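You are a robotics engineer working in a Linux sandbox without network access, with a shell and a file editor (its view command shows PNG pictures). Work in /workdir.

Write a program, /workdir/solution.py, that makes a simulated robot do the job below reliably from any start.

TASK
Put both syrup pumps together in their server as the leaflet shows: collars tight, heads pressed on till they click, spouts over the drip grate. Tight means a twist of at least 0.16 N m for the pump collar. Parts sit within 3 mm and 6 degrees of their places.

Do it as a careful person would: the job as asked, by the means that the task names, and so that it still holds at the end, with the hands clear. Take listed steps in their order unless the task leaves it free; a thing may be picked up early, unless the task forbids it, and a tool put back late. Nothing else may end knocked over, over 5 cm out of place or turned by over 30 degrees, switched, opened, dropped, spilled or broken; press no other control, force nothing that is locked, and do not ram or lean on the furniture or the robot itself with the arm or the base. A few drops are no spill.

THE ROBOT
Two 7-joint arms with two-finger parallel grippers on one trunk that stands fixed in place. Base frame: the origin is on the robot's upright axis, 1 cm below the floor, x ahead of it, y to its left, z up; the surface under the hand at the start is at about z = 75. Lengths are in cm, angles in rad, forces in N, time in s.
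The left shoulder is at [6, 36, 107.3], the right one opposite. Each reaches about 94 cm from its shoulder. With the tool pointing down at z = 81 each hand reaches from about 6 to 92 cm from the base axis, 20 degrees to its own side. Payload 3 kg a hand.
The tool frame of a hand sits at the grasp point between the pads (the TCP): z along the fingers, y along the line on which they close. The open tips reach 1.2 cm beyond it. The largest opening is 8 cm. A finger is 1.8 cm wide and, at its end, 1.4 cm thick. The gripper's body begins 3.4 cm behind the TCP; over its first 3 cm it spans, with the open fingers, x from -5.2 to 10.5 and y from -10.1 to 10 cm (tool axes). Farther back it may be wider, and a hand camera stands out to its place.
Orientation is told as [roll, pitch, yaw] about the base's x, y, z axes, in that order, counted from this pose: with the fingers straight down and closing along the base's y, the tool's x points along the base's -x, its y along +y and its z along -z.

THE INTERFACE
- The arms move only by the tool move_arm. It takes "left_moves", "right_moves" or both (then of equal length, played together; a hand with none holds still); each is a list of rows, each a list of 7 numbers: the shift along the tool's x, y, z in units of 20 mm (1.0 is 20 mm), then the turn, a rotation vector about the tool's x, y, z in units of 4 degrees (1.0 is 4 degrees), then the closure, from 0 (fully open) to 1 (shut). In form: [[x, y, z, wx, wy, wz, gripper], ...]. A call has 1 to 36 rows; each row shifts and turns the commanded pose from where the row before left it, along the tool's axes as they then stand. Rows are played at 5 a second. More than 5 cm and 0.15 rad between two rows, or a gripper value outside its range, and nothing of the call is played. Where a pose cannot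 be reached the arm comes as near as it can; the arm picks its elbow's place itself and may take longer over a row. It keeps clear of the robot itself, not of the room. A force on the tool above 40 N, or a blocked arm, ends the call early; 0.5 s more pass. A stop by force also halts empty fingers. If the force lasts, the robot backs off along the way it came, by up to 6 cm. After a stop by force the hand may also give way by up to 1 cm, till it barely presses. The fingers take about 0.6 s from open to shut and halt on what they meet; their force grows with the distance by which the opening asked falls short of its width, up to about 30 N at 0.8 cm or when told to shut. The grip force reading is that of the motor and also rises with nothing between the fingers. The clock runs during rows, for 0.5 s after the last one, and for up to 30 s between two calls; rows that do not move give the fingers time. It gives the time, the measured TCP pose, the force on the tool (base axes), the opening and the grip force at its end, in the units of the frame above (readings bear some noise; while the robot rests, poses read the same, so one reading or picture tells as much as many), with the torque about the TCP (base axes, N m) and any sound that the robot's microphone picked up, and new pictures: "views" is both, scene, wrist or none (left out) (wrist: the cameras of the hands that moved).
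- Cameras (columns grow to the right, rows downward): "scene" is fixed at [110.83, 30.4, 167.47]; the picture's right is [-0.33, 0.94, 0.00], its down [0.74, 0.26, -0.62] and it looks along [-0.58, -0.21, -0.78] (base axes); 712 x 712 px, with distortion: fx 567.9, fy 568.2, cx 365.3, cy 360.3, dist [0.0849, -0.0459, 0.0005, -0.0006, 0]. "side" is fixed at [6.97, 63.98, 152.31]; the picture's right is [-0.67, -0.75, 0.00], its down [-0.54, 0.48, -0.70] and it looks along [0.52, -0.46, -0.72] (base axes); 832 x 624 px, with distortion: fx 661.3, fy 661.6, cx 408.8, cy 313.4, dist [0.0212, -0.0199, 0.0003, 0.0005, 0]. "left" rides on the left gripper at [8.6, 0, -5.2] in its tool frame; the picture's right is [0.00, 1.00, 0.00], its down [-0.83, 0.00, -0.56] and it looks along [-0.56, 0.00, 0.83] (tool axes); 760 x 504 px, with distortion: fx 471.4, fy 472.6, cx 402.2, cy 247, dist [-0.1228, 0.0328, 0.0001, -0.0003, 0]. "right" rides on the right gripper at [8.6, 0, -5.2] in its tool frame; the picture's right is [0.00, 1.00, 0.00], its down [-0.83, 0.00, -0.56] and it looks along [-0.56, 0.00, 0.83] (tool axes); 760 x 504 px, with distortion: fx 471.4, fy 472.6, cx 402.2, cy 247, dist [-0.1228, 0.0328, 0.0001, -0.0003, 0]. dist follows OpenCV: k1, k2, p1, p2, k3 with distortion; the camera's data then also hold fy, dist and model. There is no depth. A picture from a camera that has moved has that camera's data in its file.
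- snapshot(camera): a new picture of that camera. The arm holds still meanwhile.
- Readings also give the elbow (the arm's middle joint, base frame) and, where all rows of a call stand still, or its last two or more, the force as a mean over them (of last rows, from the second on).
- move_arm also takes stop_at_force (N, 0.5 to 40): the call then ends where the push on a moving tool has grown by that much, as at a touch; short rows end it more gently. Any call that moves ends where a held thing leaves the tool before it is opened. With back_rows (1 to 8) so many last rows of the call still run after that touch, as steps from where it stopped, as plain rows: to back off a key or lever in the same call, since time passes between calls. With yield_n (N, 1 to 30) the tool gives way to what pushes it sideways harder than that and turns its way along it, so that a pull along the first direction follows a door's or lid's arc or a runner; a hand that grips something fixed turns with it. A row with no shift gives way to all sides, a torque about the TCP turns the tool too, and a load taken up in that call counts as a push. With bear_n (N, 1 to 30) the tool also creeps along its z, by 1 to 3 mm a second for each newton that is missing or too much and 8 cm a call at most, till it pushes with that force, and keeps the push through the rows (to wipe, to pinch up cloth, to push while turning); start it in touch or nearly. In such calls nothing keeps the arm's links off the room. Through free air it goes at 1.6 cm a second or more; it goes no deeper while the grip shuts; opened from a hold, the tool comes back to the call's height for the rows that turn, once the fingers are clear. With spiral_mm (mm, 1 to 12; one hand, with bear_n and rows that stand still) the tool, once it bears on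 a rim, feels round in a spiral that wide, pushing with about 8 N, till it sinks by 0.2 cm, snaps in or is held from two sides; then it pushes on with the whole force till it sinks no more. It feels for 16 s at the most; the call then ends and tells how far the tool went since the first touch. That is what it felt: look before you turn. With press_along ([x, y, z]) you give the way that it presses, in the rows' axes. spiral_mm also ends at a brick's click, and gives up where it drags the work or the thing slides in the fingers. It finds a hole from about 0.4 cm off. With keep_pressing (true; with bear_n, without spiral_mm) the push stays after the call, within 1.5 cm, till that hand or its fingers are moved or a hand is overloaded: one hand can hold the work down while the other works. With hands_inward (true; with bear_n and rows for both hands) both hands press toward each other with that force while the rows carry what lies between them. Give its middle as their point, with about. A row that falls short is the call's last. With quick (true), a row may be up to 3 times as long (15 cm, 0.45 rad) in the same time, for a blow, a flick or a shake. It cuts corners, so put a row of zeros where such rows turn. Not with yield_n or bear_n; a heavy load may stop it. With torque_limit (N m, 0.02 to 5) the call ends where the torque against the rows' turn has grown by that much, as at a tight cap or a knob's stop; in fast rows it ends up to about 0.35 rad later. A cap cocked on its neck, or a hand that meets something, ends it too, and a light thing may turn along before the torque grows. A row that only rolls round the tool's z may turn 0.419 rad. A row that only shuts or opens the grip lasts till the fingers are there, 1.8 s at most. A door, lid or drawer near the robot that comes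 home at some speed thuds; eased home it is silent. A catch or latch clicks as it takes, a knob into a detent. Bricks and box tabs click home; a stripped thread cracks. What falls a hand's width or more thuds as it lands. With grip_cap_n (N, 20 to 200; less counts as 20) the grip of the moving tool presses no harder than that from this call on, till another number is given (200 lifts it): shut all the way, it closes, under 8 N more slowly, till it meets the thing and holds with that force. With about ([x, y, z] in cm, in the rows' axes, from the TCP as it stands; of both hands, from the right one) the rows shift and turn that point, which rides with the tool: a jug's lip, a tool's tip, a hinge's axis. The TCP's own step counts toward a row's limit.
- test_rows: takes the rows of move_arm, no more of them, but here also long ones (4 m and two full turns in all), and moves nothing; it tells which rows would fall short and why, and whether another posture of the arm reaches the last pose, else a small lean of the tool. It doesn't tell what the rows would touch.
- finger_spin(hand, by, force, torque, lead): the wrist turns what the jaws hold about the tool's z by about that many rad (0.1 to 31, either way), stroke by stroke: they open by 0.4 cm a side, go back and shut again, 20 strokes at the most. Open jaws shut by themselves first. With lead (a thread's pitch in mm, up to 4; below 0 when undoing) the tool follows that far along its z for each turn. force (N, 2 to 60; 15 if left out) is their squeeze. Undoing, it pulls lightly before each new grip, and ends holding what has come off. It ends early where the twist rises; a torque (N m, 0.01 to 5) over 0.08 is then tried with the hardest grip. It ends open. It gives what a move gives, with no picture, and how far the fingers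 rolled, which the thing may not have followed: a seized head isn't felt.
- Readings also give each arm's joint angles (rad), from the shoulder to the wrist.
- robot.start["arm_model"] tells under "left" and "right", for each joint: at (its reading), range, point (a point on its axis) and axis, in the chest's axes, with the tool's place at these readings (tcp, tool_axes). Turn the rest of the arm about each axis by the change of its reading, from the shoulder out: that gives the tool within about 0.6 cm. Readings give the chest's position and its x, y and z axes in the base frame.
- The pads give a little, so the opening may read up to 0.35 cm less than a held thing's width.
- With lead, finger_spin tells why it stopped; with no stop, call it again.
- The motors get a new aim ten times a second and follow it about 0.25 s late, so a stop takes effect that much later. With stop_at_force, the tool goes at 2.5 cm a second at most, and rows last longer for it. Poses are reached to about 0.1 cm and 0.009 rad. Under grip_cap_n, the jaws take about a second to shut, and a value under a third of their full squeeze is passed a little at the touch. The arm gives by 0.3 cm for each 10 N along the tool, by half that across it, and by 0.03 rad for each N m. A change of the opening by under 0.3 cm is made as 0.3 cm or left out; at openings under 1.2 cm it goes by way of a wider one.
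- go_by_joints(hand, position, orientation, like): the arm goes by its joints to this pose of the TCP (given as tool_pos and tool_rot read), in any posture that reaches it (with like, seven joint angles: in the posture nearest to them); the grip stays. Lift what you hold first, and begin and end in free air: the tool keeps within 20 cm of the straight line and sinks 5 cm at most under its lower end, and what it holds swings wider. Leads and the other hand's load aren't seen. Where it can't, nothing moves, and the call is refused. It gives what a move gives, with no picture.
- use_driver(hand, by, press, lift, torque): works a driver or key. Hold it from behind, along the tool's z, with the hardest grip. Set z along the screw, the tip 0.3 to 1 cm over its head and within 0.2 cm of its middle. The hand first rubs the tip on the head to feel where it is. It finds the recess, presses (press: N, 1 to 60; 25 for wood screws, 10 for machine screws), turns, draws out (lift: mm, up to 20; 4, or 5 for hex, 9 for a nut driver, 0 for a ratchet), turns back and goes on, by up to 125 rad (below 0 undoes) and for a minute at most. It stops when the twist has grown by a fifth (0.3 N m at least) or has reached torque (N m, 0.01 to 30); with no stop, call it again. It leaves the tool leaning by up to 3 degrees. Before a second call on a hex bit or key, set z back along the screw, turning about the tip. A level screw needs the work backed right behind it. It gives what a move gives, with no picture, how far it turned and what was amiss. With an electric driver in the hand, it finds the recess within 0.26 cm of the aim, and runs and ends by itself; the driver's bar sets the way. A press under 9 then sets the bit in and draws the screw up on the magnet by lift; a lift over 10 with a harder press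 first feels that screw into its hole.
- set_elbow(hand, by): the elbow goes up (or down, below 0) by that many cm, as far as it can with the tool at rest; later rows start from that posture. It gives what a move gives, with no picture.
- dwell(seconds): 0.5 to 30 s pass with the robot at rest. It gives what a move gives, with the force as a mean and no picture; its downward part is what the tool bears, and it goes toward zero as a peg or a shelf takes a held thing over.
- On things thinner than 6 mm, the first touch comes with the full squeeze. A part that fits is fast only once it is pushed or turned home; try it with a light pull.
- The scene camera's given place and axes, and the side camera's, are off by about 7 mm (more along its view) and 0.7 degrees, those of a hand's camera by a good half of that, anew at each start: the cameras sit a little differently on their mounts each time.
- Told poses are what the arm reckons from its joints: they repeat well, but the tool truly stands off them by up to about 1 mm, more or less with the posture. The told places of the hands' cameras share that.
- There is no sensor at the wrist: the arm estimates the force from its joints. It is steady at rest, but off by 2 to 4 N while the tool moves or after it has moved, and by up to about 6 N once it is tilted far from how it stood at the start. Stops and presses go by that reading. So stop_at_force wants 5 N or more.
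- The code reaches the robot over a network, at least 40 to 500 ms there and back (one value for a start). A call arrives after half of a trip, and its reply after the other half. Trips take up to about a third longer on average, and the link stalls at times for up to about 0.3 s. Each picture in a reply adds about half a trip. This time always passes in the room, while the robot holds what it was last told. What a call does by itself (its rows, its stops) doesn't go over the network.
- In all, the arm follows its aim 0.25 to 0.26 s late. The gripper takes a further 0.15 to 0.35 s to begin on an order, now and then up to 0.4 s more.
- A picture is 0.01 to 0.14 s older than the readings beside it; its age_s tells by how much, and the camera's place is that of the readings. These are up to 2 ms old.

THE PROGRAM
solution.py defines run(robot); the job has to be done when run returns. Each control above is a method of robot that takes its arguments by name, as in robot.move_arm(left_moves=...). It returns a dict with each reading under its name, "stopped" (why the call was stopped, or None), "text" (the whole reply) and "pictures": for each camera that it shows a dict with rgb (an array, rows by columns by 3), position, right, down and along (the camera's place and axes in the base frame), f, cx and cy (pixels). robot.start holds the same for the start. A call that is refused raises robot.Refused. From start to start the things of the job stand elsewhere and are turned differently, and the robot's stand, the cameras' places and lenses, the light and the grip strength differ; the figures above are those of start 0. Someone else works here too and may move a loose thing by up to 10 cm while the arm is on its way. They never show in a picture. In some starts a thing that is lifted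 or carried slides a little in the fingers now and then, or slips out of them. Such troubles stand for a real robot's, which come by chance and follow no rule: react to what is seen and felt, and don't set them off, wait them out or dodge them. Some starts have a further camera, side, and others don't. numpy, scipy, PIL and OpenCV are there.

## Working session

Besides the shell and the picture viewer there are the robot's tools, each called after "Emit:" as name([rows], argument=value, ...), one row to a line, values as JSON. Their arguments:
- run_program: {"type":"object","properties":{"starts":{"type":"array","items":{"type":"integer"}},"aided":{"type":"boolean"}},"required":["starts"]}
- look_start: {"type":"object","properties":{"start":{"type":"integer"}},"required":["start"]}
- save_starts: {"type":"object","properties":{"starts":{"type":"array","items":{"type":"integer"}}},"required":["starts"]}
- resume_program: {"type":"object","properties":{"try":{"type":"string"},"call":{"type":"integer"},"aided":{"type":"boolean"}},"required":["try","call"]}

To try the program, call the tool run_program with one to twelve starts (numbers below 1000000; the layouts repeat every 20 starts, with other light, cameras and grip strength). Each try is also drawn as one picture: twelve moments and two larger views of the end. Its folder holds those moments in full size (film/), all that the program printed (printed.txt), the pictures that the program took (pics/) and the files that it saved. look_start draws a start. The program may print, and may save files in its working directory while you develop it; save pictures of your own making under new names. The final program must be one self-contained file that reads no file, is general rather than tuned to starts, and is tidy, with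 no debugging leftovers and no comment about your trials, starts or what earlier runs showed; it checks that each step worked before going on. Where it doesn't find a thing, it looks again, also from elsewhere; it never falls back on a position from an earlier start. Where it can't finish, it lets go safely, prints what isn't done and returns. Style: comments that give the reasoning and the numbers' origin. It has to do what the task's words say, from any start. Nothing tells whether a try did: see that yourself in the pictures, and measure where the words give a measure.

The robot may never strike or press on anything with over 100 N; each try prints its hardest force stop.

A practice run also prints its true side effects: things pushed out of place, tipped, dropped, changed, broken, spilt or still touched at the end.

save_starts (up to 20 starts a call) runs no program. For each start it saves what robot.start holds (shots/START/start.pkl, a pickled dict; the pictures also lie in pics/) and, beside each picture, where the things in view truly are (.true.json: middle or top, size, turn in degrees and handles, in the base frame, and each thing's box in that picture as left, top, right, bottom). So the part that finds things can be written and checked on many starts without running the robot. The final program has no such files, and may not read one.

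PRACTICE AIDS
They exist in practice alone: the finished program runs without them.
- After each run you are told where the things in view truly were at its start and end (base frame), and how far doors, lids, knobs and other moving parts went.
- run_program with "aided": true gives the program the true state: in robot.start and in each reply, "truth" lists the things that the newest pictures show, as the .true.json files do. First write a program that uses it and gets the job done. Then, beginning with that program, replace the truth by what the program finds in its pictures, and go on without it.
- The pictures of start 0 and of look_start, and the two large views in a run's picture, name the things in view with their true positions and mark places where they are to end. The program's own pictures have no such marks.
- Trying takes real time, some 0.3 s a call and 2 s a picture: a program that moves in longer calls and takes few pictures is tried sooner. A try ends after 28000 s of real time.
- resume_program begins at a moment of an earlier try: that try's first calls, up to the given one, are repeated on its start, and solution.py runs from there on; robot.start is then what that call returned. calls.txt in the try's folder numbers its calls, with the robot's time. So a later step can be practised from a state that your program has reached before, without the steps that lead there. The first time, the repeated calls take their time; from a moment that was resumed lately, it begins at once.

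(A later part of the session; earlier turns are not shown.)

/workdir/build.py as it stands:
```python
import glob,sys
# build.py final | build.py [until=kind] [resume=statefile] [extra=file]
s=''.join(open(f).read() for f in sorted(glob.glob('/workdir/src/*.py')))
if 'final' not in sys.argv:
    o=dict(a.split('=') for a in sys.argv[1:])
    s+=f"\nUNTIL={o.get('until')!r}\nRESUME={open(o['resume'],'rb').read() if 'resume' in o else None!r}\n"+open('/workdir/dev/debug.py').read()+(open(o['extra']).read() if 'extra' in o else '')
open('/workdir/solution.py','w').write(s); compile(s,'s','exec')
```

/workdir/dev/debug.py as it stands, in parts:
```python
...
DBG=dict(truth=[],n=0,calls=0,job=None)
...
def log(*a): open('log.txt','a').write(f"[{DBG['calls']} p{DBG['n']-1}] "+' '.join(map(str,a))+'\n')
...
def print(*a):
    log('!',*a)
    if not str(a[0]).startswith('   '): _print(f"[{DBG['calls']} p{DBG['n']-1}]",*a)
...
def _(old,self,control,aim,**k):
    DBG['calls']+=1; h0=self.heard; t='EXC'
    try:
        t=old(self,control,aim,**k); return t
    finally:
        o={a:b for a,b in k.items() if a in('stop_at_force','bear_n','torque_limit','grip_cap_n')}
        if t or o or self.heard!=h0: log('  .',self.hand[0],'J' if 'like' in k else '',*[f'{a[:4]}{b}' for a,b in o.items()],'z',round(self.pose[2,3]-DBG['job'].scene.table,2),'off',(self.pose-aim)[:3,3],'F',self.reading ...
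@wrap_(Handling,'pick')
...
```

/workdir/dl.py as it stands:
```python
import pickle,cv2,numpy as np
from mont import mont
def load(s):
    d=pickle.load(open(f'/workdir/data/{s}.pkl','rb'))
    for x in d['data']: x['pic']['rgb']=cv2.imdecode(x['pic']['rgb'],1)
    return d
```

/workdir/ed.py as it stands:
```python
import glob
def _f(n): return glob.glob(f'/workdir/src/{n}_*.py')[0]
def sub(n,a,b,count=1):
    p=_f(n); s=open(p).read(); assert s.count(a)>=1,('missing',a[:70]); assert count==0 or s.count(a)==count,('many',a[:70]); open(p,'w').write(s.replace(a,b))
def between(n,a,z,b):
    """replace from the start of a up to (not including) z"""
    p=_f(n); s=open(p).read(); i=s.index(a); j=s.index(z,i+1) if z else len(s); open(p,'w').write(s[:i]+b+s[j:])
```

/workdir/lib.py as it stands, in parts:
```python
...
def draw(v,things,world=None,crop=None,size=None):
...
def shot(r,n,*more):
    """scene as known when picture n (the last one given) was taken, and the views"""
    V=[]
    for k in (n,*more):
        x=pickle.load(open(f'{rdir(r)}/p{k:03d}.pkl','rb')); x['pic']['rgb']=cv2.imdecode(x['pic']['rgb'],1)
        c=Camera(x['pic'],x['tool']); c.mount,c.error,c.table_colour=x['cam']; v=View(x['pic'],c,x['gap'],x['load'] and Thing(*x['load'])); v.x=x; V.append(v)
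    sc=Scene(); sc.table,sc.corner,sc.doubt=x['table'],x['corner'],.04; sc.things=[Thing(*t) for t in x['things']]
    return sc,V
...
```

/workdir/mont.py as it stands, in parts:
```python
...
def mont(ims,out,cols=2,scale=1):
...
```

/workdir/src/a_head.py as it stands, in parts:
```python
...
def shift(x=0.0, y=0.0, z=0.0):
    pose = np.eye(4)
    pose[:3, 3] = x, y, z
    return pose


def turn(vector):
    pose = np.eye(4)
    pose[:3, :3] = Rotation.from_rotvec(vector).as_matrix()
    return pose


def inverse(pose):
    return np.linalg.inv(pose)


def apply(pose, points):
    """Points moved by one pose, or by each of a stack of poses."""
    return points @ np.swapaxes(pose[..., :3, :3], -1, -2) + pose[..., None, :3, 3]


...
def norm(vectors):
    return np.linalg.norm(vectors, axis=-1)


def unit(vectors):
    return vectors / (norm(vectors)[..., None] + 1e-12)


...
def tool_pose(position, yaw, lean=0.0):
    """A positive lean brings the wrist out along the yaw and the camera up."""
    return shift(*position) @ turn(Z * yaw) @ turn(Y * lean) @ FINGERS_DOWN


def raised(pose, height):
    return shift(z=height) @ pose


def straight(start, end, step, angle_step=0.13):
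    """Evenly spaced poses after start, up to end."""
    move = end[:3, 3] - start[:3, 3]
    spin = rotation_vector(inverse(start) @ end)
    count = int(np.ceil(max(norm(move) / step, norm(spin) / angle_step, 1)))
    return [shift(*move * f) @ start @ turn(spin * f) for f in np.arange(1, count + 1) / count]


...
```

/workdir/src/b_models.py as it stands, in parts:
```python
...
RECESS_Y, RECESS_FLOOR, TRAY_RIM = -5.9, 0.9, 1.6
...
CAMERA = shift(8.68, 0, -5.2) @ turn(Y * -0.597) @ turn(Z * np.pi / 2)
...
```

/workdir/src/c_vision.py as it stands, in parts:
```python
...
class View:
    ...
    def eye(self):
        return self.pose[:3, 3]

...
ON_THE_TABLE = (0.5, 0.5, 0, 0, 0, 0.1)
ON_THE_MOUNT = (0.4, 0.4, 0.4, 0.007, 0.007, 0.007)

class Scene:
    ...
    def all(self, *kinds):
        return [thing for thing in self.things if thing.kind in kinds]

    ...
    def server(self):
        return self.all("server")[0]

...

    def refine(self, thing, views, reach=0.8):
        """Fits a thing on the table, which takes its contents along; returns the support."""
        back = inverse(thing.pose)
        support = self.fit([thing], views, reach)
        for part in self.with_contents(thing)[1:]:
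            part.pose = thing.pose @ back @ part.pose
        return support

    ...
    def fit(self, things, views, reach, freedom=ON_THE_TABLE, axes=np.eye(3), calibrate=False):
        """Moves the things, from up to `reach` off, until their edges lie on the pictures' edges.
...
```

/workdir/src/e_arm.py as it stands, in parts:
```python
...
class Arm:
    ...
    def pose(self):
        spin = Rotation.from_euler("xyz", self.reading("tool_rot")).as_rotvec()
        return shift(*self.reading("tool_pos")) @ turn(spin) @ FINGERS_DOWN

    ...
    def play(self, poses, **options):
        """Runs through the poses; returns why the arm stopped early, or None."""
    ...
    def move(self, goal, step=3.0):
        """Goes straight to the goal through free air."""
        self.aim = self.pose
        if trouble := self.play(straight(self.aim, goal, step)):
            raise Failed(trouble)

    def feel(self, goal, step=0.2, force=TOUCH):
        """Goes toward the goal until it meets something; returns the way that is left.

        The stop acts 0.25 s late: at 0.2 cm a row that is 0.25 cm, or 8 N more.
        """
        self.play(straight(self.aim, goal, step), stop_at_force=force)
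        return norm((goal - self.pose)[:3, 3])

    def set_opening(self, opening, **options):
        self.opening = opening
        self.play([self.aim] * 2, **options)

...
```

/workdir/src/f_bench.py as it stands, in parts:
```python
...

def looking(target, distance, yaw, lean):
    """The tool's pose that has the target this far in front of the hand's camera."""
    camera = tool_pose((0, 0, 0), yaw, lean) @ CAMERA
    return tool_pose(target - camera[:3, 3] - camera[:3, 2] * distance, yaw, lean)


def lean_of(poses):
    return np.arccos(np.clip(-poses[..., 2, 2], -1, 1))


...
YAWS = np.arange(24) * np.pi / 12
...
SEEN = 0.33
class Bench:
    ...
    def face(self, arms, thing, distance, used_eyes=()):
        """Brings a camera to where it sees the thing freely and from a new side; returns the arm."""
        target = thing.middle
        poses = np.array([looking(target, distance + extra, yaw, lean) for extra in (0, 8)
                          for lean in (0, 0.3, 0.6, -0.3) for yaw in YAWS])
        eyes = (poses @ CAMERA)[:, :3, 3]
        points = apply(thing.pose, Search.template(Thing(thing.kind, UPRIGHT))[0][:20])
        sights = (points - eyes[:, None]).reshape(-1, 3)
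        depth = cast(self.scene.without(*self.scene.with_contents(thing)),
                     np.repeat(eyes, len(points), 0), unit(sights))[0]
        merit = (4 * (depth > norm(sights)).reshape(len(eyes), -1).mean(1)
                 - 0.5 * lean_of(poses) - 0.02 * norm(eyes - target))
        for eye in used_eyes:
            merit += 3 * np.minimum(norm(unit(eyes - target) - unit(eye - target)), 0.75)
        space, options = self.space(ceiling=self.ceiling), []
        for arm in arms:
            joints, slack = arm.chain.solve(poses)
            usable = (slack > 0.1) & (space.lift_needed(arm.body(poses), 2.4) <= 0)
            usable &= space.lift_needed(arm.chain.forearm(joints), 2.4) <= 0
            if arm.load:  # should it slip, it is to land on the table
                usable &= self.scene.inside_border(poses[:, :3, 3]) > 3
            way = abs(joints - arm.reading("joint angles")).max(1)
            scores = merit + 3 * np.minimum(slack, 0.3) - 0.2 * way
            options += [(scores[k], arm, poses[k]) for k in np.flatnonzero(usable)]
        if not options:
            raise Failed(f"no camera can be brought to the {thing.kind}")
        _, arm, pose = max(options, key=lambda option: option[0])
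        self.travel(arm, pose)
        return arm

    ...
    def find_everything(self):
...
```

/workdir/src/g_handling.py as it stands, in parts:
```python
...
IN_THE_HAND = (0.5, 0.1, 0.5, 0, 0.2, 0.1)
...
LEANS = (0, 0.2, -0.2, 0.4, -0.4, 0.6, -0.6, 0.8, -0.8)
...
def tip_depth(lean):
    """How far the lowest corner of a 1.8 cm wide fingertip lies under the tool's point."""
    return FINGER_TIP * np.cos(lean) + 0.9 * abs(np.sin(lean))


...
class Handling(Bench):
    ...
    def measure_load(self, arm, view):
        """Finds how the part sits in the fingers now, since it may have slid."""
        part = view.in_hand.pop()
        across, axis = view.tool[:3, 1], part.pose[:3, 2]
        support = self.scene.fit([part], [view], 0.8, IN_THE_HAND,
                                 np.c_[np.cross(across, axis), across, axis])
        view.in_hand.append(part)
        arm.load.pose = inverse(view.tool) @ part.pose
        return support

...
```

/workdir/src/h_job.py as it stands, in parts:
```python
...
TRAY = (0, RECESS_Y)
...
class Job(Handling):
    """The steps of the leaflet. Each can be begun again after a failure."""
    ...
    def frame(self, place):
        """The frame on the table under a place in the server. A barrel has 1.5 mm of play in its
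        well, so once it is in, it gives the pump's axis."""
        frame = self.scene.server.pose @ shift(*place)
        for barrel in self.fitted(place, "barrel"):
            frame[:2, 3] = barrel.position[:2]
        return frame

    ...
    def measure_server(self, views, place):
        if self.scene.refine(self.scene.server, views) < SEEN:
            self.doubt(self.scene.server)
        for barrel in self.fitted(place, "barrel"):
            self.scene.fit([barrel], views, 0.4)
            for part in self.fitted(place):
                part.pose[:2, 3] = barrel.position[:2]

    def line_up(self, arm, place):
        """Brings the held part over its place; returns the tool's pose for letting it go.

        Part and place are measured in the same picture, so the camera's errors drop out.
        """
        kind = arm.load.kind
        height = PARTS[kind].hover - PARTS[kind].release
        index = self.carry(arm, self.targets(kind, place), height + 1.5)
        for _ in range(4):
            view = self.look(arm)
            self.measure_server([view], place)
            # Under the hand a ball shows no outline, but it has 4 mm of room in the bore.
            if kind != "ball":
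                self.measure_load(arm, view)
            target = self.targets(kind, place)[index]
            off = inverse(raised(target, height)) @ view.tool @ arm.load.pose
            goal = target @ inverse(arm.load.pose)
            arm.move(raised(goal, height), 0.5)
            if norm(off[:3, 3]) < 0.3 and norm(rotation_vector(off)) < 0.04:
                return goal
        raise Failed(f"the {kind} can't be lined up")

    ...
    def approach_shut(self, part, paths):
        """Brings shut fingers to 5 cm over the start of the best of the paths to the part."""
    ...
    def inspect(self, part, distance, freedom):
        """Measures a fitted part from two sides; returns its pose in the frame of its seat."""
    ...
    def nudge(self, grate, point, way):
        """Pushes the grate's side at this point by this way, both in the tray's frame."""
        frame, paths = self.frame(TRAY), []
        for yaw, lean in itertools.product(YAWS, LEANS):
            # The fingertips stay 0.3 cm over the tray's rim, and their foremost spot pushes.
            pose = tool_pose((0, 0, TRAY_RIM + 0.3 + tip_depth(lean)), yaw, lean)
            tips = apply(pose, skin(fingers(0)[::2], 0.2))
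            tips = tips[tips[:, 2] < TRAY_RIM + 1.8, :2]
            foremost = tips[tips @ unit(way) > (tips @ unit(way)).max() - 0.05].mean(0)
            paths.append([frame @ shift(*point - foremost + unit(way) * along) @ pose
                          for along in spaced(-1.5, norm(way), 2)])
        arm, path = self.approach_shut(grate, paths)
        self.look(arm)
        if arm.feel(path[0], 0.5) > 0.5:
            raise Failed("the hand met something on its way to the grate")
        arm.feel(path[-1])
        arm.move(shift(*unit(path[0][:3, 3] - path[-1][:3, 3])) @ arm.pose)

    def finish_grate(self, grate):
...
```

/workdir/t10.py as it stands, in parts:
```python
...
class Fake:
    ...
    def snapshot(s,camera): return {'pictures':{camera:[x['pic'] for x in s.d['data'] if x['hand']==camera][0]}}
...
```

View /workdir/v/a.png

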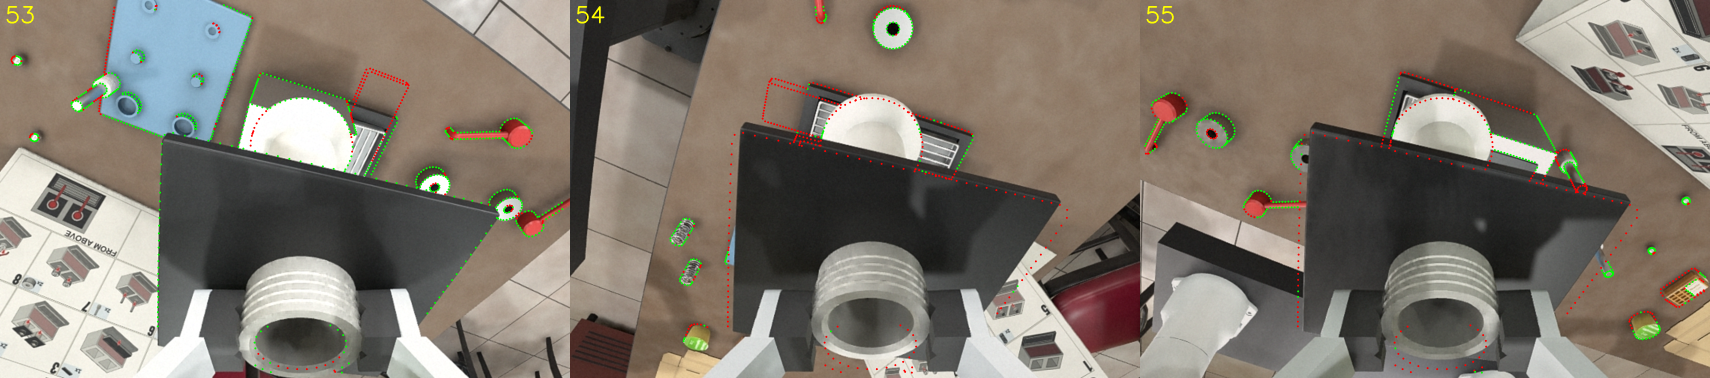

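```bash
cd /workdir && python3 - <<'E'
from ed import *
between('f','def looking','def lean_of','''def looking(target, distance, yaw, lean, sight=Z):
    """The tool's pose that has the target this far from its camera, along this line of sight."""
    camera = tool_pose((0, 0, 0), yaw, lean) @ CAMERA
    return tool_pose(target - apply(camera, unit(sight) * distance)[0], yaw, lean)


''')
sub('f','''        poses = np.array([looking(target, distance + extra, yaw, lean) for extra in (0, 8)''','''        # A held part hides the picture's middle, but not its upper left.
        sight = np.array([-0.55, -0.2, 1]) if any(arm.load for arm in arms) else Z
        poses = np.array([looking(target, distance + extra, yaw, lean, sight) for extra in (0, 8)''')
between('e','        The stop acts 0.25 s late','    def set_opening','''        The stop acts 0.25 s late: at 0.2 cm a row that is 0.25 cm, or 8 N more. The force
        reading can jump by itself, so only a stop that comes again on the spot is a touch.
        """
        left = np.inf
        while True:
            stopped = self.play(straight(self.aim, goal, step), stop_at_force=force)
            before, left = left, norm((goal - self.pose)[:3, 3])
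            if not stopped or left < 0.2 or left > before - 0.3:
                return left

''')
sub('c','''        support = self.fit([thing], views, reach)
''','''        support = self.fit([thing], views, 0.8, freedom)
''')
sub('c','def refine(self, thing, views, reach=0.8):','def refine(self, thing, views, freedom=ON_THE_TABLE):')
sub('c','ON_THE_MOUNT = (','SIDEWAYS = (0.1, 0.1, 0, 0, 0, 0)\nON_THE_MOUNT = (')
sub('h','''        if self.scene.refine(self.scene.server, views) < SEEN:''','''        # One picture from close by shows too little of the server to tell its turn.
        freedom = ON_THE_TABLE if len(views) > 1 else SIDEWAYS
        if self.scene.refine(self.scene.server, views, freedom) < SEEN:''')
sub('h','self.scene.fit([barrel], views, 0.4)','self.scene.fit([barrel], views, 0.4, freedom)')
sub('h','''            self.measure_server([view], place)
            # Under''','''            if kind != "grate":  # which hides the tray
                self.measure_server([view], place)
            # Under''')
sub('g','[view], 0.8, IN_THE_HAND','[view], 1.2, IN_THE_HAND')
sub('h','''        arm.feel(path[-1])
        arm.move(shift(*unit(path[0][:3, 3] - path[-1][:3, 3])) @ arm.pose)
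''','''        onward = unit((path[-1] - path[0])[:3, 3])
        grate.pose = shift(*onward * max(norm(way) - arm.feel(path[-1]), 0)) @ grate.pose
        arm.move(shift(*-onward) @ arm.pose)
''')
E
sed -i "s/(t or '')\[:150\] if 'was asked' not in (t or '') and 'amount asked' not in (t or '') else 'STOP'/(t or '')[:150] if 'was asked' not in (t or '') and 'amount asked' not in (t or '') or DBG.get('full') else 'STOP'+t[14:17]+'\/'+str(len(k[self.hand+'_moves']))/" dev/debug.py
cat > dev/x2.py <<'E'
def run(robot):
    job=Job(robot); job.find_everything(); DBG['full']=1; sc=job.scene; g=sc.all('grate')[0]; g.pose=raised(job.frame(TRAY),1.2)
    F=(0.5,0.5,0.3,0.05,0.05,0.1); job.inspect(g,28,F)
    def rub(x,ways,force):
        top=apply(job.frame(TRAY),np.array([x,-.5,2.7]))[0]
        arm,(pose,)=job.approach_shut(g,[[tool_pose(top+Z*tip_depth(l),y,l)] for l in LEANS for y in YAWS])
        arm.feel(raised(pose,-.5)); P=arm.aim; A=job.frame(TRAY)[:3,:3]
        for w in ways:
            arm.play([arm.aim]*2+straight(arm.aim,shift(*A@np.array([*w,0]))@arm.aim,.15)+[shift(*A@np.array([*w,0]))@arm.aim]*2,bear_n=force,press_along=(-arm.aim[2,:3]).tolist()); arm.aim=arm.pose
            t=[t for t in robot.snapshot(camera='side')['truth'] if 'grate' in t['name']]
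            if t: log('rub',w,apply(inverse(job.frame(TRAY)),np.array(t[0]['centre']))[0],t[0]['tilt'],t[0]['yaw'],'h',(arm.pose[2,3]-pose[2,3]).round(2),lean_of(pose))
        job.inspect(g,28,F)
    rub(0,[(0,.4),(0,-.6),(0,-.6),(0,1)],6)
E
python3 build.py resume=runs/015_start0/state127.pkl extra=dev/x2.py
```

```text
(no output)
```

Emit:
resume_program(try="runs/015_start0", call=127, aided=true)

```text
start 0: the program ran to its end; ended at 302 s after 24 calls; force stops 0; side effects: none; picture: runs/016_start0/film.png
truly, at the start (base frame, cm): syrup server middle [59.6, 9.2, 80.5], turned -168.0 degrees; drip grate middle [38.2, 4.5, 75.8], turned -94.0 degrees; pump barrel middle [67.1, 34.1, 80.7], turned -98.0 degrees; valve ball middle [63.7, -32.4, 75.7], turned 148.0 degrees; pump spring middle [40.9, -26.5, 77.2], turned 114.0 degrees; pump plunger middle [69.9, -5.6, 79.3], turned -154.0 degrees; pump barrel middle [60.7, 49.0, 80.7], turned -14.0 degrees; valve ball middle [74.5, -28.7, 75.7], turned -138.0 degrees; pump spring middle [37.4, -17.0, 77.2], turned 60.0 degrees; pump plunger middle [60.4, -19.9, 80.1], turned -174.0 degrees; pump collar middle [51.8, 27.7, 76.0], turned -71.0 degrees; pump head middle [41.1, 29.0, 76.3], turned 32.0 degrees; pump collar middle [48.9, 41.5, 76.0], turned -90.0 degrees; pump head middle [45.3, 49.5, 76.3], turned -105.0 degrees; drying board middle [55.2, -13.5, 75.9], turned -84.0 degrees; syrup pump leaflet middle [88.7, -10.6, 88.2], turned -93.0 degrees
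truly, at the end (base frame, cm): syrup server middle [59.6, 9.2, 80.5], turned -168.0 degrees; drip grate middle [58.4, 14.9, 76.7], turned 12.0 degrees; pump barrel middle [67.1, 34.1, 80.7], turned -98.0 degrees; valve ball middle [63.7, -32.4, 75.7], turned 148.0 degrees; pump spring middle [40.9, -26.5, 77.2], turned 114.0 degrees; pump plunger middle [69.9, -5.6, 79.3], turned -154.0 degrees; pump barrel middle [60.7, 49.0, 80.7], turned -14.0 degrees; valve ball middle [74.5, -28.7, 75.7], turned -138.0 degrees; pump spring middle [37.4, -17.0, 77.2], turned 60.0 degrees; pump plunger middle [60.4, -19.9, 80.1], turned -174.0 degrees; pump collar middle [51.8, 27.7, 76.0], turned -71.0 degrees; pump head middle [41.1, 29.0, 76.3], turned 32.0 degrees; pump collar middle [48.9, 41.5, 76.0], turned -90.0 degrees; pump head middle [45.3, 49.5, 76.3], turned -105.0 degrees; drying board middle [55.2, -13.5, 75.9], turned -84.0 degrees
truly, parts that move: breakfast box inner wall turns from 90 (shut) to 0 (open) degrees: 0 at the start, 0 to 0 on the way, 0 at the end; breakfast box right front ear turns from 90 (shut) to 0 (open) degrees: -0 at the start, -0 to -0 on the way, -0 at the end; breakfast box right side turns from 90 (shut) to 0 (open) degrees: 0 at the start, 0 to 0 on the way, 0 at the end
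```

```bash
cd /workdir && cut -c1-230 runs/016_start0/log.txt | head -40
```

```text
[2 p1] table 74.84262043821157
[6 p3] server [0.1  0.08 0.05] a-0.2 t0/0 0.6
[6 p3] inspect grate [-0.02  0.44  0.48] [ 0.2  -0.02 -0.  ] [ 0.13 -0.07  0.01] a0.5 t7/12 [0.96 3.56]
[10 p3]   . r  stop7 z 4.33 off [0.06 0.19 0.67] F [-2.1  1.7  0.4] gap 0.0  stopped in row 28 (right hand): the force on the tool changed by as much as was asked; the commanded pose now lies on the row's line, as far along as  
[11 p3]   . r  stop7 z 4.32 off [0.01 0.11 0.66] F [-1.7  1.9  1.2] gap 0.0  stopped in row 4 (right hand): the force on the tool changed by as much as was asked; the commanded pose now lies on the row's line, as far along as t 
[12 p3]   . r  bear6 z 4.3 off [-0.06  0.29 -0.02] F [-3.5  4.3  5.5] gap 0.0   
[12 p3] rub (0, 0.4) [-0.13  0.53  2.26] 8 12.0 h 0.14 0.39999999999999997
[13 p3]   . r  bear6 z 4.21 off [ 0.15 -0.25 -0.09] F [-1.4  0.4  5.4] gap 0.0   
[13 p3] rub (0, -0.6) [-0.17  0.34  2.26] 8 12.0 h 0.05 0.39999999999999997
[14 p3]   . r  bear6 z 3.98 off [ 0.08 -0.29 -0.23] F [ 0.4 -3.9  5.1] gap 0.0   
[14 p3] rub (0, -0.6) [-0.15 -0.08  1.86] 0 12.0 h -0.18 0.39999999999999997
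[15 p3]   . r  bear6 z 4.03 off [-0.26  0.63  0.05] F [-1.5  8.   6.1] gap 0.0   
[15 p3] rub (0, 1) [-0.11  0.12  1.86] 0 12.0 h -0.13 0.39999999999999997
[20 p5] server [0.02 0.05 0.05] a-0.0 t0/0 0.65
[20 p5] inspect grate [0.04 0.35 0.59] [ 0.18 -0.   -0.  ] [0.01 0.06 0.52] a-0.2 t0/11 [0.96 2.76]
```

```bash
cd /workdir && cat > t12.py <<'E'
from lib import *
ims=[]
H={'seat':np.eye(4),'back':shift(0,.35,.35)@turn(X*.125),'front':shift(0,-.35,.35)@turn(X*-.125),'top':shift(z=.7),'end+':shift(.4,0,.35)@turn(Y*-.035),'end-':shift(-.4,0,.35)@turn(Y*.035)}
for r,ns in (('015',(38,39)),('015',(41,42)),('016',(2,3)),('016',(4,5))):
    sc,V=shot(r,*ns); sc.refine(sc.server,V); g=sc.all('grate')[0]; F=sc.server.pose@shift(0,RECESS_Y,RECESS_FLOOR); out=[]
    for k,h in H.items():
        g.pose=F@h; u=sc.fit([g],V,.4); out.append(f'{k} {u:.2f} {(inverse(F)@g.pose)[:2,3]}')
    print(r,ns,*out); g.pose=F; ims+=[draw(v,[g],sc.things,g,440) for v in V]
mont(ims,'v/a.png',4,1)
E
python3 t12.py
```

```text
015 (38, 39) seat 0.51 [-0.09  0.24] back 0.57 [0.02 0.44] front 0.34 [-0.06 -0.27] top 0.47 [0.06 0.19] end+ 0.50 [0.03 0.28] end- 0.53 [-0.1   0.24]
015 (41, 42) seat 0.53 [-0.15  0.15] back 0.59 [0.07 0.39] front 0.48 [-0.14 -0.12] top 0.46 [-0.   -0.02] end+ 0.47 [0.02 0.07] end- 0.44 [-0.5   0.01]
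016 (2, 3) seat 0.57 [0.06 0.17] back 0.63 [-0.11  0.37] front 0.59 [-0.1   0.14] top 0.37 [-0.12  0.08] end+ 0.55 [0.   0.29] end- 0.36 [-0.24  0.12]
016 (4, 5) seat 0.74 [0.05 0.07] back 0.58 [0.05 0.28] front 0.43 [ 0.04 -0.18] top 0.35 [0.   0.05] end+ 0.58 [0.07 0.16] end- 0.41 [-0.22  0.09]
```

View /workdir/v/a.png

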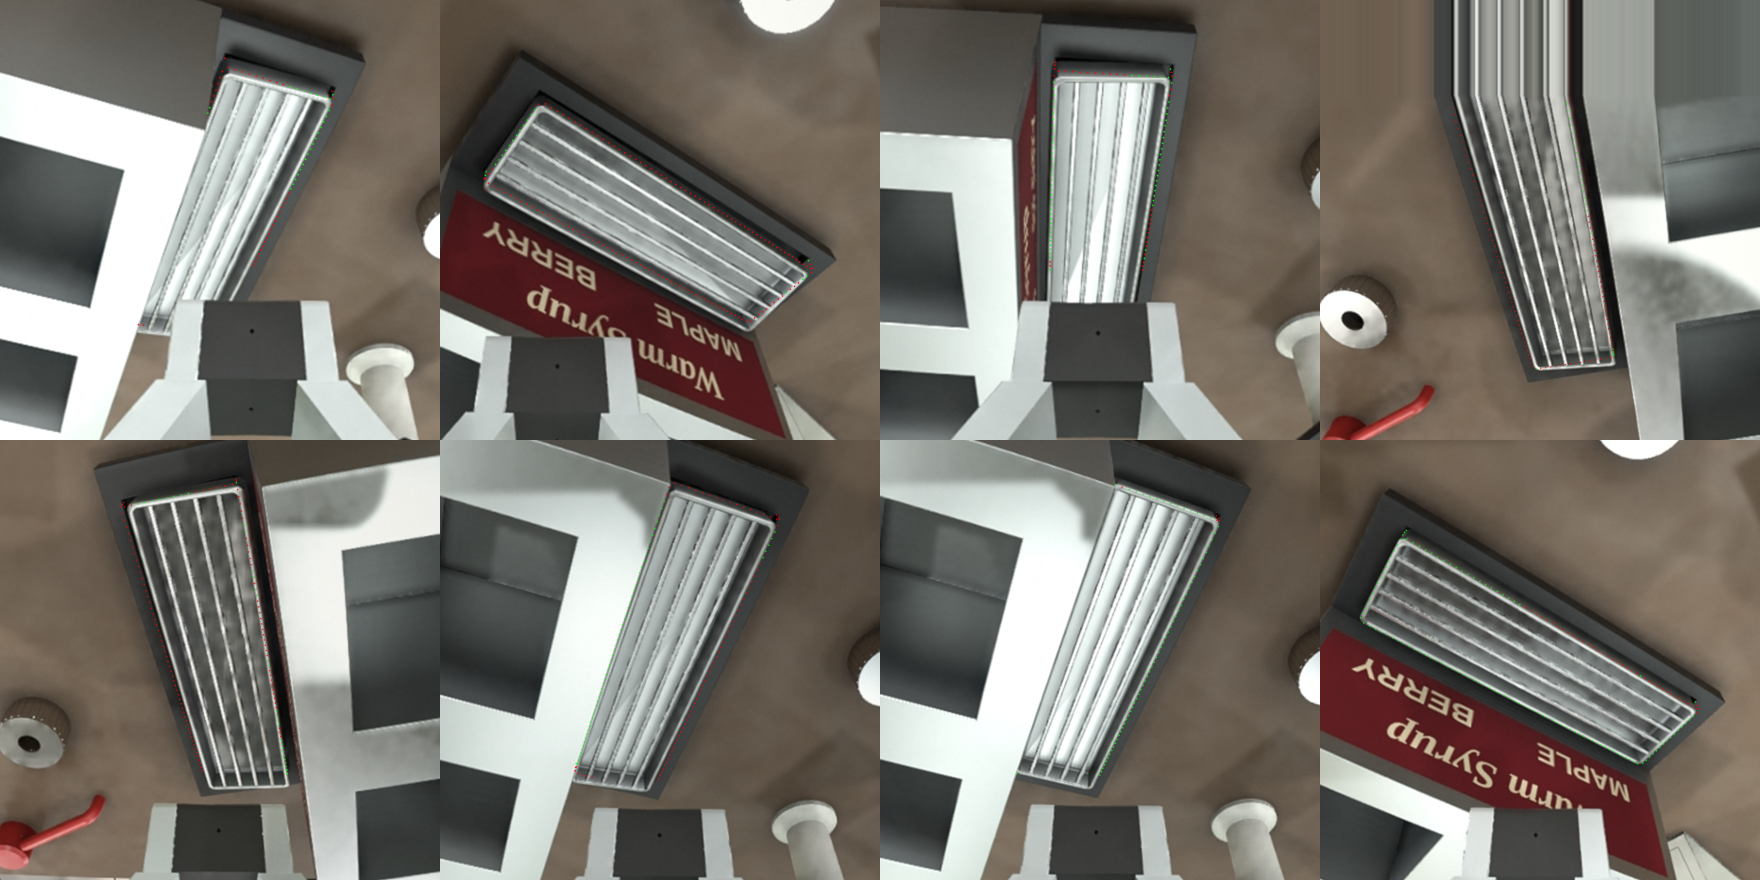

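```bash
cd /workdir && wc -l src/*.py && cat src/a_head.py src/b_models.py
```

```text
  103 src/a_head.py
  258 src/b_models.py
  477 src/c_vision.py
   50 src/d_space.py
  235 src/e_arm.py
  166 src/f_bench.py
  246 src/g_handling.py
  272 src/h_job.py
 1807 total
"""Puts both syrup pumps together in their server, in the order of the leaflet:
grate, barrels, balls, springs, plungers, collars, heads.

Every thing is a small model of boxes, cylinders and balls. The same models are
fitted to the hand cameras' pictures and drawn into a height map, against which
every grip and path is planned. Lengths are in cm, angles in rad, forces in N.
"""
import itertools
from dataclasses import dataclass
from functools import cache, cached_property, partial

import cv2
import numpy as np
from scipy import ndimage
from scipy.spatial.transform import Rotation


class Failed(Exception):
    """A step did not work; the text says what was seen or felt."""


# --------------------------------------------------------------------- poses

X, Y, Z = np.eye(3)
# The tool's axes at zero roll, pitch and yaw.
FINGERS_DOWN = np.diag([-1.0, 1.0, -1.0, 1.0])


def shift(x=0.0, y=0.0, z=0.0):
    pose = np.eye(4)
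    pose[:3, 3] = x, y, z
    return pose


def turn(vector):
    pose = np.eye(4)
    pose[:3, :3] = Rotation.from_rotvec(vector).as_matrix()
    return pose


def inverse(pose):
    return np.linalg.inv(pose)


def apply(pose, points):
    """Points moved by one pose, or by each of a stack of poses."""
    return points @ np.swapaxes(pose[..., :3, :3], -1, -2) + pose[..., None, :3, 3]


def rotation_vector(pose):
    return Rotation.from_matrix(pose[..., :3, :3]).as_rotvec()


def angle_between(first, second):
    return norm(rotation_vector(inverse(first) @ second))


def heading(pose):
    return np.arctan2(pose[1, 0], pose[0, 0])


def norm(vectors):
    return np.linalg.norm(vectors, axis=-1)


def unit(vectors):
    return vectors / (norm(vectors)[..., None] + 1e-12)


def wrap(angle, period=2 * np.pi):
    return (angle + period / 2) % period - period / 2


def tool_pose(position, yaw, lean=0.0):
    """A positive lean brings the wrist out along the yaw and the camera up."""
    return shift(*position) @ turn(Z * yaw) @ turn(Y * lean) @ FINGERS_DOWN


def raised(pose, height):
    return shift(z=height) @ pose


def straight(start, end, step, angle_step=0.13):
    """Evenly spaced poses after start, up to end."""
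    move = end[:3, 3] - start[:3, 3]
    spin = rotation_vector(inverse(start) @ end)
    count = int(np.ceil(max(norm(move) / step, norm(spin) / angle_step, 1)))
    return [shift(*move * f) @ start @ turn(spin * f) for f in np.arange(1, count + 1) / count]


def spaced(low, high, step):
    return np.linspace(low, high, int(np.ceil((high - low) / step - 1e-9)) + 1)


def lattice(*axes):
    return np.stack(np.meshgrid(*axes, indexing="ij"), -1)


def circle(count):
    angles = np.arange(count) * 2 * np.pi / count
    return np.c_[np.cos(angles), np.sin(angles), np.zeros(count)]


# -------------------------------------------------------------------- models

(TABLE, WHITE, BLACK, STEEL, MIRROR, HOLE, SHADE, RED, LABEL, BLUE, PEG, COIL, SHINE, PAPER, FOOD,
 FLOOR, ROBOT) = range(17)


class Solid:
    """A convex body about the origin of its frame; faces across z have the material `cap`."""

    def __init__(self, frame, half, cap, side=None):
        self.frame, self.half = frame, np.array(half, float)
        self.cap, self.side = cap, cap if side is None else side
        self.corners = lattice(*[(-h, h) for h in self.half]).reshape(-1, 3)

    def moved(self, pose):
        return type(self)(pose @ self.frame, self.half, self.cap, self.side)

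    def slab(self, axis, origin, rays):
        slope = np.where(abs(rays[:, axis]) < 1e-9, 1e-9, rays[:, axis])
        middle, half = -origin[..., axis] / slope, self.half[axis] / abs(slope)
        return middle - half, middle + half

    def round_span(self, origin, rays):
        a, b = (rays ** 2).sum(-1) + 1e-12, (rays * origin).sum(-1)
        square = b * b - a * ((origin ** 2).sum(-1) - self.half[0] ** 2)
        root = np.where(square > 0, np.sqrt(abs(square)), -np.inf)
        return (-b - root) / a, (-b + root) / a

    def hit(self, origin, rays):
        """How far along each ray the body begins (inf for a miss), and its material there."""
        side_in, side_out = self.side_span(origin, rays)
        cap_in, cap_out = self.slab(2, origin, rays)
        enter = np.maximum(side_in, cap_in)
        met = (enter < np.minimum(side_out, cap_out)) & (enter > 0)
        return np.where(met, enter, np.inf), np.where(cap_in > side_in, self.cap, self.side)


class Box(Solid):
    def side_span(self, origin, rays):
        (x_in, x_out), (y_in, y_out) = self.slab(0, origin, rays), self.slab(1, origin, rays)
        return np.maximum(x_in, y_in), np.minimum(x_out, y_out)

    def edges(self, eye, step):
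        """Points on the lines that can show as edges, and their directions."""
        points, directions = [], []
        for axis in range(3):
            count = int(2 * self.half[axis] / step)
            axes = [(-h, h) if h > 0.02 else (h,) for h in self.half]
            axes[axis] = (np.arange(count) - (count - 1) / 2) * step
            points.append(lattice(*axes).reshape(-1, 3))
            directions.append(np.tile(np.eye(3)[axis], (len(points[-1]), 1)))
        return np.vstack(points), np.vstack(directions)

    def skin(self, step):
        points = lattice(*[spaced(-h, h, step) for h in self.half]).reshape(-1, 3)
        return points[(abs(points) > self.half - 1e-6).any(1)]


class Cylinder(Solid):
    def side_span(self, origin, rays):
        return self.round_span(origin[..., :2], rays[:, :2])

    def rim(self, step):
        return circle(max(12, int(2 * np.pi * self.half[0] / step)))

    def edges(self, eye, step):
        radius, _, half = self.half
        rim = self.rim(step)
        ends = (-half, half) if half > 0.02 else (half,)
        points = [rim * radius + Z * end for end in ends]
        directions = [np.cross(Z, rim) for _ in ends]
        if norm(eye[:2]) > radius:
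            count = int(2 * half / step)
            line = np.outer((np.arange(count) - (count - 1) / 2) * step, Z)
            for sign in (-1, 1):
                angle = np.arctan2(eye[1], eye[0]) + sign * np.arccos(radius / norm(eye[:2]))
                points.append(line + radius * np.array([np.cos(angle), np.sin(angle), 0]))
                directions.append(np.tile(Z, (count, 1)))
        return np.vstack(points), np.vstack(directions)

    def skin(self, step):
        radius, _, half = self.half
        rim = self.rim(step) * radius
        return np.vstack([rim + Z * z for z in spaced(-half, half, step)]
                         + [rim[::2] / 2 + Z * z for z in (-half, half)])


class Ball(Solid):
    def side_span(self, origin, rays):
        return self.round_span(origin, rays)

    def edges(self, eye, step):
        across = unit(np.cross(eye, X + 0.1 * Y))
        rim = circle(16) @ [across, np.cross(unit(eye), across), unit(eye)]
        return rim * self.half[0], np.cross(unit(eye), rim)

    def skin(self, step):
        return unit(Box.skin(self, step)) * self.half[0]


def box(x, y, z, cap, side=None, frame=np.eye(4)):
    spans = np.array([x, y, z], float)
    return Box(frame @ shift(*spans.mean(1)), np.ptp(spans, axis=1) / 2, cap, side)


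def cylinder(radius, low, high, cap, side=None, frame=np.eye(4)):
    return Cylinder(frame @ shift(z=(low + high) / 2), (radius, radius, (high - low) / 2),
                    cap, side)


# All sizes are measured on the parts themselves. Each frame has its origin under the part
# as it stands upright. The server's front, and so the spouts, face its -y. Holes are drawn
# as thin dark patches. Steel that faces up mirrors the bright ceiling (STEEL), upright steel
# mirrors the table (MIRROR).
TABLE_DEPTH = 70
WELLS = ((-5.6, 3.7), (5.6, 3.7))
SERVER_TOP = 11.2
RECESS_Y, RECESS_FLOOR, TRAY_RIM = -5.9, 0.9, 1.6
SHAPES = {
    "server": [box((-11.8, 11.8), (-2.3, 9.7), (0, SERVER_TOP), STEEL, MIRROR),
               box((-11.8, 11.8), (-9.7, -2.3), (0, TRAY_RIM), BLACK),
               box((-11.0, 11.0), (-2.32, -2.3), (2.7, 10.3), LABEL)]
    + [box((x - 3.8, x + 3.8), (y - 3.8, y + 3.8), (SERVER_TOP, SERVER_TOP + 0.01), HOLE)
       for x, y in WELLS],
    "grate": [box((-10, 10), (-2.8, 2.8), (0, 1.8), STEEL, MIRROR)],
    "barrel": [cylinder(2.7, 0, 0.4, WHITE), cylinder(1.7, 0.4, 11.6, WHITE),
               box((-3.65, 3.65), (-3.65, 3.65), (8.7, 9.45), BLACK),
               box((-4.4, 4.4), (-4.4, 4.4), (9.45, 9.8), BLACK),
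               cylinder(1.25, 11.6, 11.61, SHADE)],
    # Of the 1.6 cm ball only the part that mirrors the ceiling stands out. By the law of
    # reflection that looks like a ball of 0.7 times its size, 0.37 radii above its middle.
    "ball": [Ball(shift(z=1.09), (0.56, 0.56, 0.56), SHINE)],
    "spring": [cylinder(1.12, 0, 4.5, COIL)],
    "plunger": [cylinder(1.2, 0, 2.8, WHITE), cylinder(0.7, 2.8, 8.65, MIRROR),
                cylinder(0.6, 8.65, 8.8, STEEL)],
    "collar": [cylinder(2.3, 0, 2.2, STEEL, MIRROR), cylinder(0.75, 2.2, 2.21, HOLE),
               cylinder(1.8, -0.01, 0, MIRROR)],
    "head": [cylinder(1.7, 0, 2.8, RED),
             cylinder(0.46, 1.5, 9.6, RED, frame=shift(z=1.8) @ turn(X * np.pi / 2)),
             cylinder(0.45, 0, 1.8, RED, frame=shift(y=-9.55))],
    "board": [box((-8, 8), (-10, 10), (0, 0.8), BLUE)]
    + [cylinder(radius, 0.8, top, BLUE, PEG, shift(x, y)) for x in (-4, 4)
       for y, radius, top in ((6.8, 1.65, 1.6), (-0.2, 0.75, 2.0), (-6.8, 0.9, 1.1))],
    "leaflet": [box((-21, 21), (0, 30.5), (-0.03, 0), PAPER,
                    frame=shift(y=-9.6, z=0.1) @ turn(X * np.pi / 3)),
                box((-21, 21), (-9.5, 9.65), (0, 0.03), PAPER)],
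    "waffle": [box((-4.1, 4.1), (-2.75, 2.75), (0, 2.2), FOOD),
               box((0.2, 3.7), (-2.3, 2.3), (2.2, 2.21), PAPER)],
    "cup": [cylinder(2.7, 0, 3.4, FOOD)],
    # Whatever shows past the table's near, far and left edge, from its near left corner.
    "floor": [box(x, y, (-0.01, 0), FLOOR) for x, y in (
        ((-150, 0), (-250, 0)), ((TABLE_DEPTH, 250), (-250, 0)), ((-150, 250), (0, 150)))],
}
# How many there are of each, in the order of the search: large and plain things first.
COUNTS = {"board": 1, "server": 1, "leaflet": 2, "grate": 1, "barrel": 2, "head": 2, "cup": 1,
          "waffle": 1, "collar": 2, "plunger": 2, "spring": 2, "ball": 2}
SHARP_EDGED = ("board", "server", "grate", "barrel", "collar")

# The hand in the tool's frame, measured on pictures of one hand taken by the other: body,
# the block on its back, camera, camera strut, wrist.
PALM = 3.45
FINGER_TIP = 1.2
HAND = [box((-2.0, 2.0), (-10.2, 10.2), (-6.0, -PALM), ROBOT),
        box((-2.7, 2.7), (-10.4, 10.4), (-15.0, -6.0), ROBOT),
        box((-5.2, -2.0), (-1.6, 1.6), (-8.2, -4.5), ROBOT),
        box((-1.35, 1.35), (-1.35, 1.35), (-2.6, 0), ROBOT,
            frame=shift(8.65, 0, -5.3) @ turn(Y * -0.596)),
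        box((2.7, 8.5), (-0.5, 0.5), (-9.8, -7.2), ROBOT),
        cylinder(4.6, -29.0, -11.0, WHITE)]
# The camera's frame (picture right, picture down, view) in the tool's frame, as told.
CAMERA = shift(8.68, 0, -5.2) @ turn(Y * -0.597) @ turn(Z * np.pi / 2)


def fingers(gap, margin=0.0):
    """The finger's end and its knuckle on either side of this opening."""
    frames = [turn(Z * angle) @ shift(y=gap / 2) for angle in (0, np.pi)]
    return [Box(solid.frame, solid.half + margin, ROBOT) for frame in frames for solid in (
        box((-0.9, 0.9), (0, 1.45), (-0.8, FINGER_TIP), ROBOT, frame=frame),
        box((-1.05, 1.05), (0.9, 2.7), (-PALM, -0.8), ROBOT, frame=frame))]


@dataclass(eq=False)
class Thing:
    kind: str
    pose: np.ndarray
    solids: list = None
    fitted: tuple = None  # once a part sits in the server: its place there

    def __post_init__(self):
        self.solids = self.solids or SHAPES[self.kind]

    @property
    def position(self):
        return self.pose[:3, 3]

    @property
    def lies(self):
        return abs(self.pose[2, 2]) < 0.7

    @cached_property
    def bounds(self):
        corners = np.vstack([apply(s.frame, s.corners) for s in self.solids])
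        return np.array([corners.min(0), corners.max(0)])

    @property
    def middle(self):
        return apply(self.pose, self.bounds).mean(0)

    @cached_property
    def radius(self):
        return norm(np.ptp(self.bounds, axis=0)) / 2


def skin(solids, step):
    return np.vstack([apply(solid.frame, solid.skin(step)) for solid in solids])


def cast(things, origin, rays):
    """For each unit ray: distance, material and index of the first thing that it meets."""
    depth = np.full(len(rays), np.inf)
    material, owner = np.full(len(rays), TABLE), np.full(len(rays), -1)
    origin = np.broadcast_to(origin, rays.shape)
    for index, thing in enumerate(things):
        offset = thing.middle - origin
        miss = np.einsum("ij,ij->i", offset, offset) - np.einsum("ij,ij->i", offset, rays) ** 2
        close = np.flatnonzero(miss < thing.radius ** 2)
        if len(close) == 0:
            continue
        starts, ways = origin[close], rays[close]
        for solid in thing.solids:
            frame = thing.pose @ solid.frame
            axes = frame[:3, :3]
            distance, face = solid.hit((starts - frame[:3, 3]) @ axes, ways @ axes)
            nearer = distance < depth[close]
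            won = close[nearer]
            depth[won], material[won], owner[won] = distance[nearer], face[nearer], index
    return depth, material, owner


def lying(kind, tilt):
    """The part tipped about its x axis and set down on the ground, its middle over the origin."""
    tipped = Thing(kind, turn(X * tilt))
    lowest = apply(tipped.pose, skin(tipped.solids, 0.2))[:, 2].min()
    return shift(*-tipped.middle[:2], -lowest) @ tipped.pose


# The ways a thing can rest, each with the turn about the vertical after which it looks the
# same (0 for a round thing). The tilts follow from the widths of the two ends.
UPRIGHT = np.eye(4)
RESTS = {kind: [(UPRIGHT, 2 * np.pi)] for kind in SHAPES} | {
    "grate": [(UPRIGHT, np.pi)],
    "barrel": [(UPRIGHT, np.pi / 2), (lying("barrel", 1.39), 2 * np.pi)],
    "ball": [(UPRIGHT, 0)],
    "spring": [(UPRIGHT, 0), (lying("spring", np.pi / 2), np.pi)],
    "plunger": [(UPRIGHT, 0), (lying("plunger", 1.655), 2 * np.pi)],
    "collar": [(UPRIGHT, 0)],
    "cup": [(UPRIGHT, 0)],
}
```

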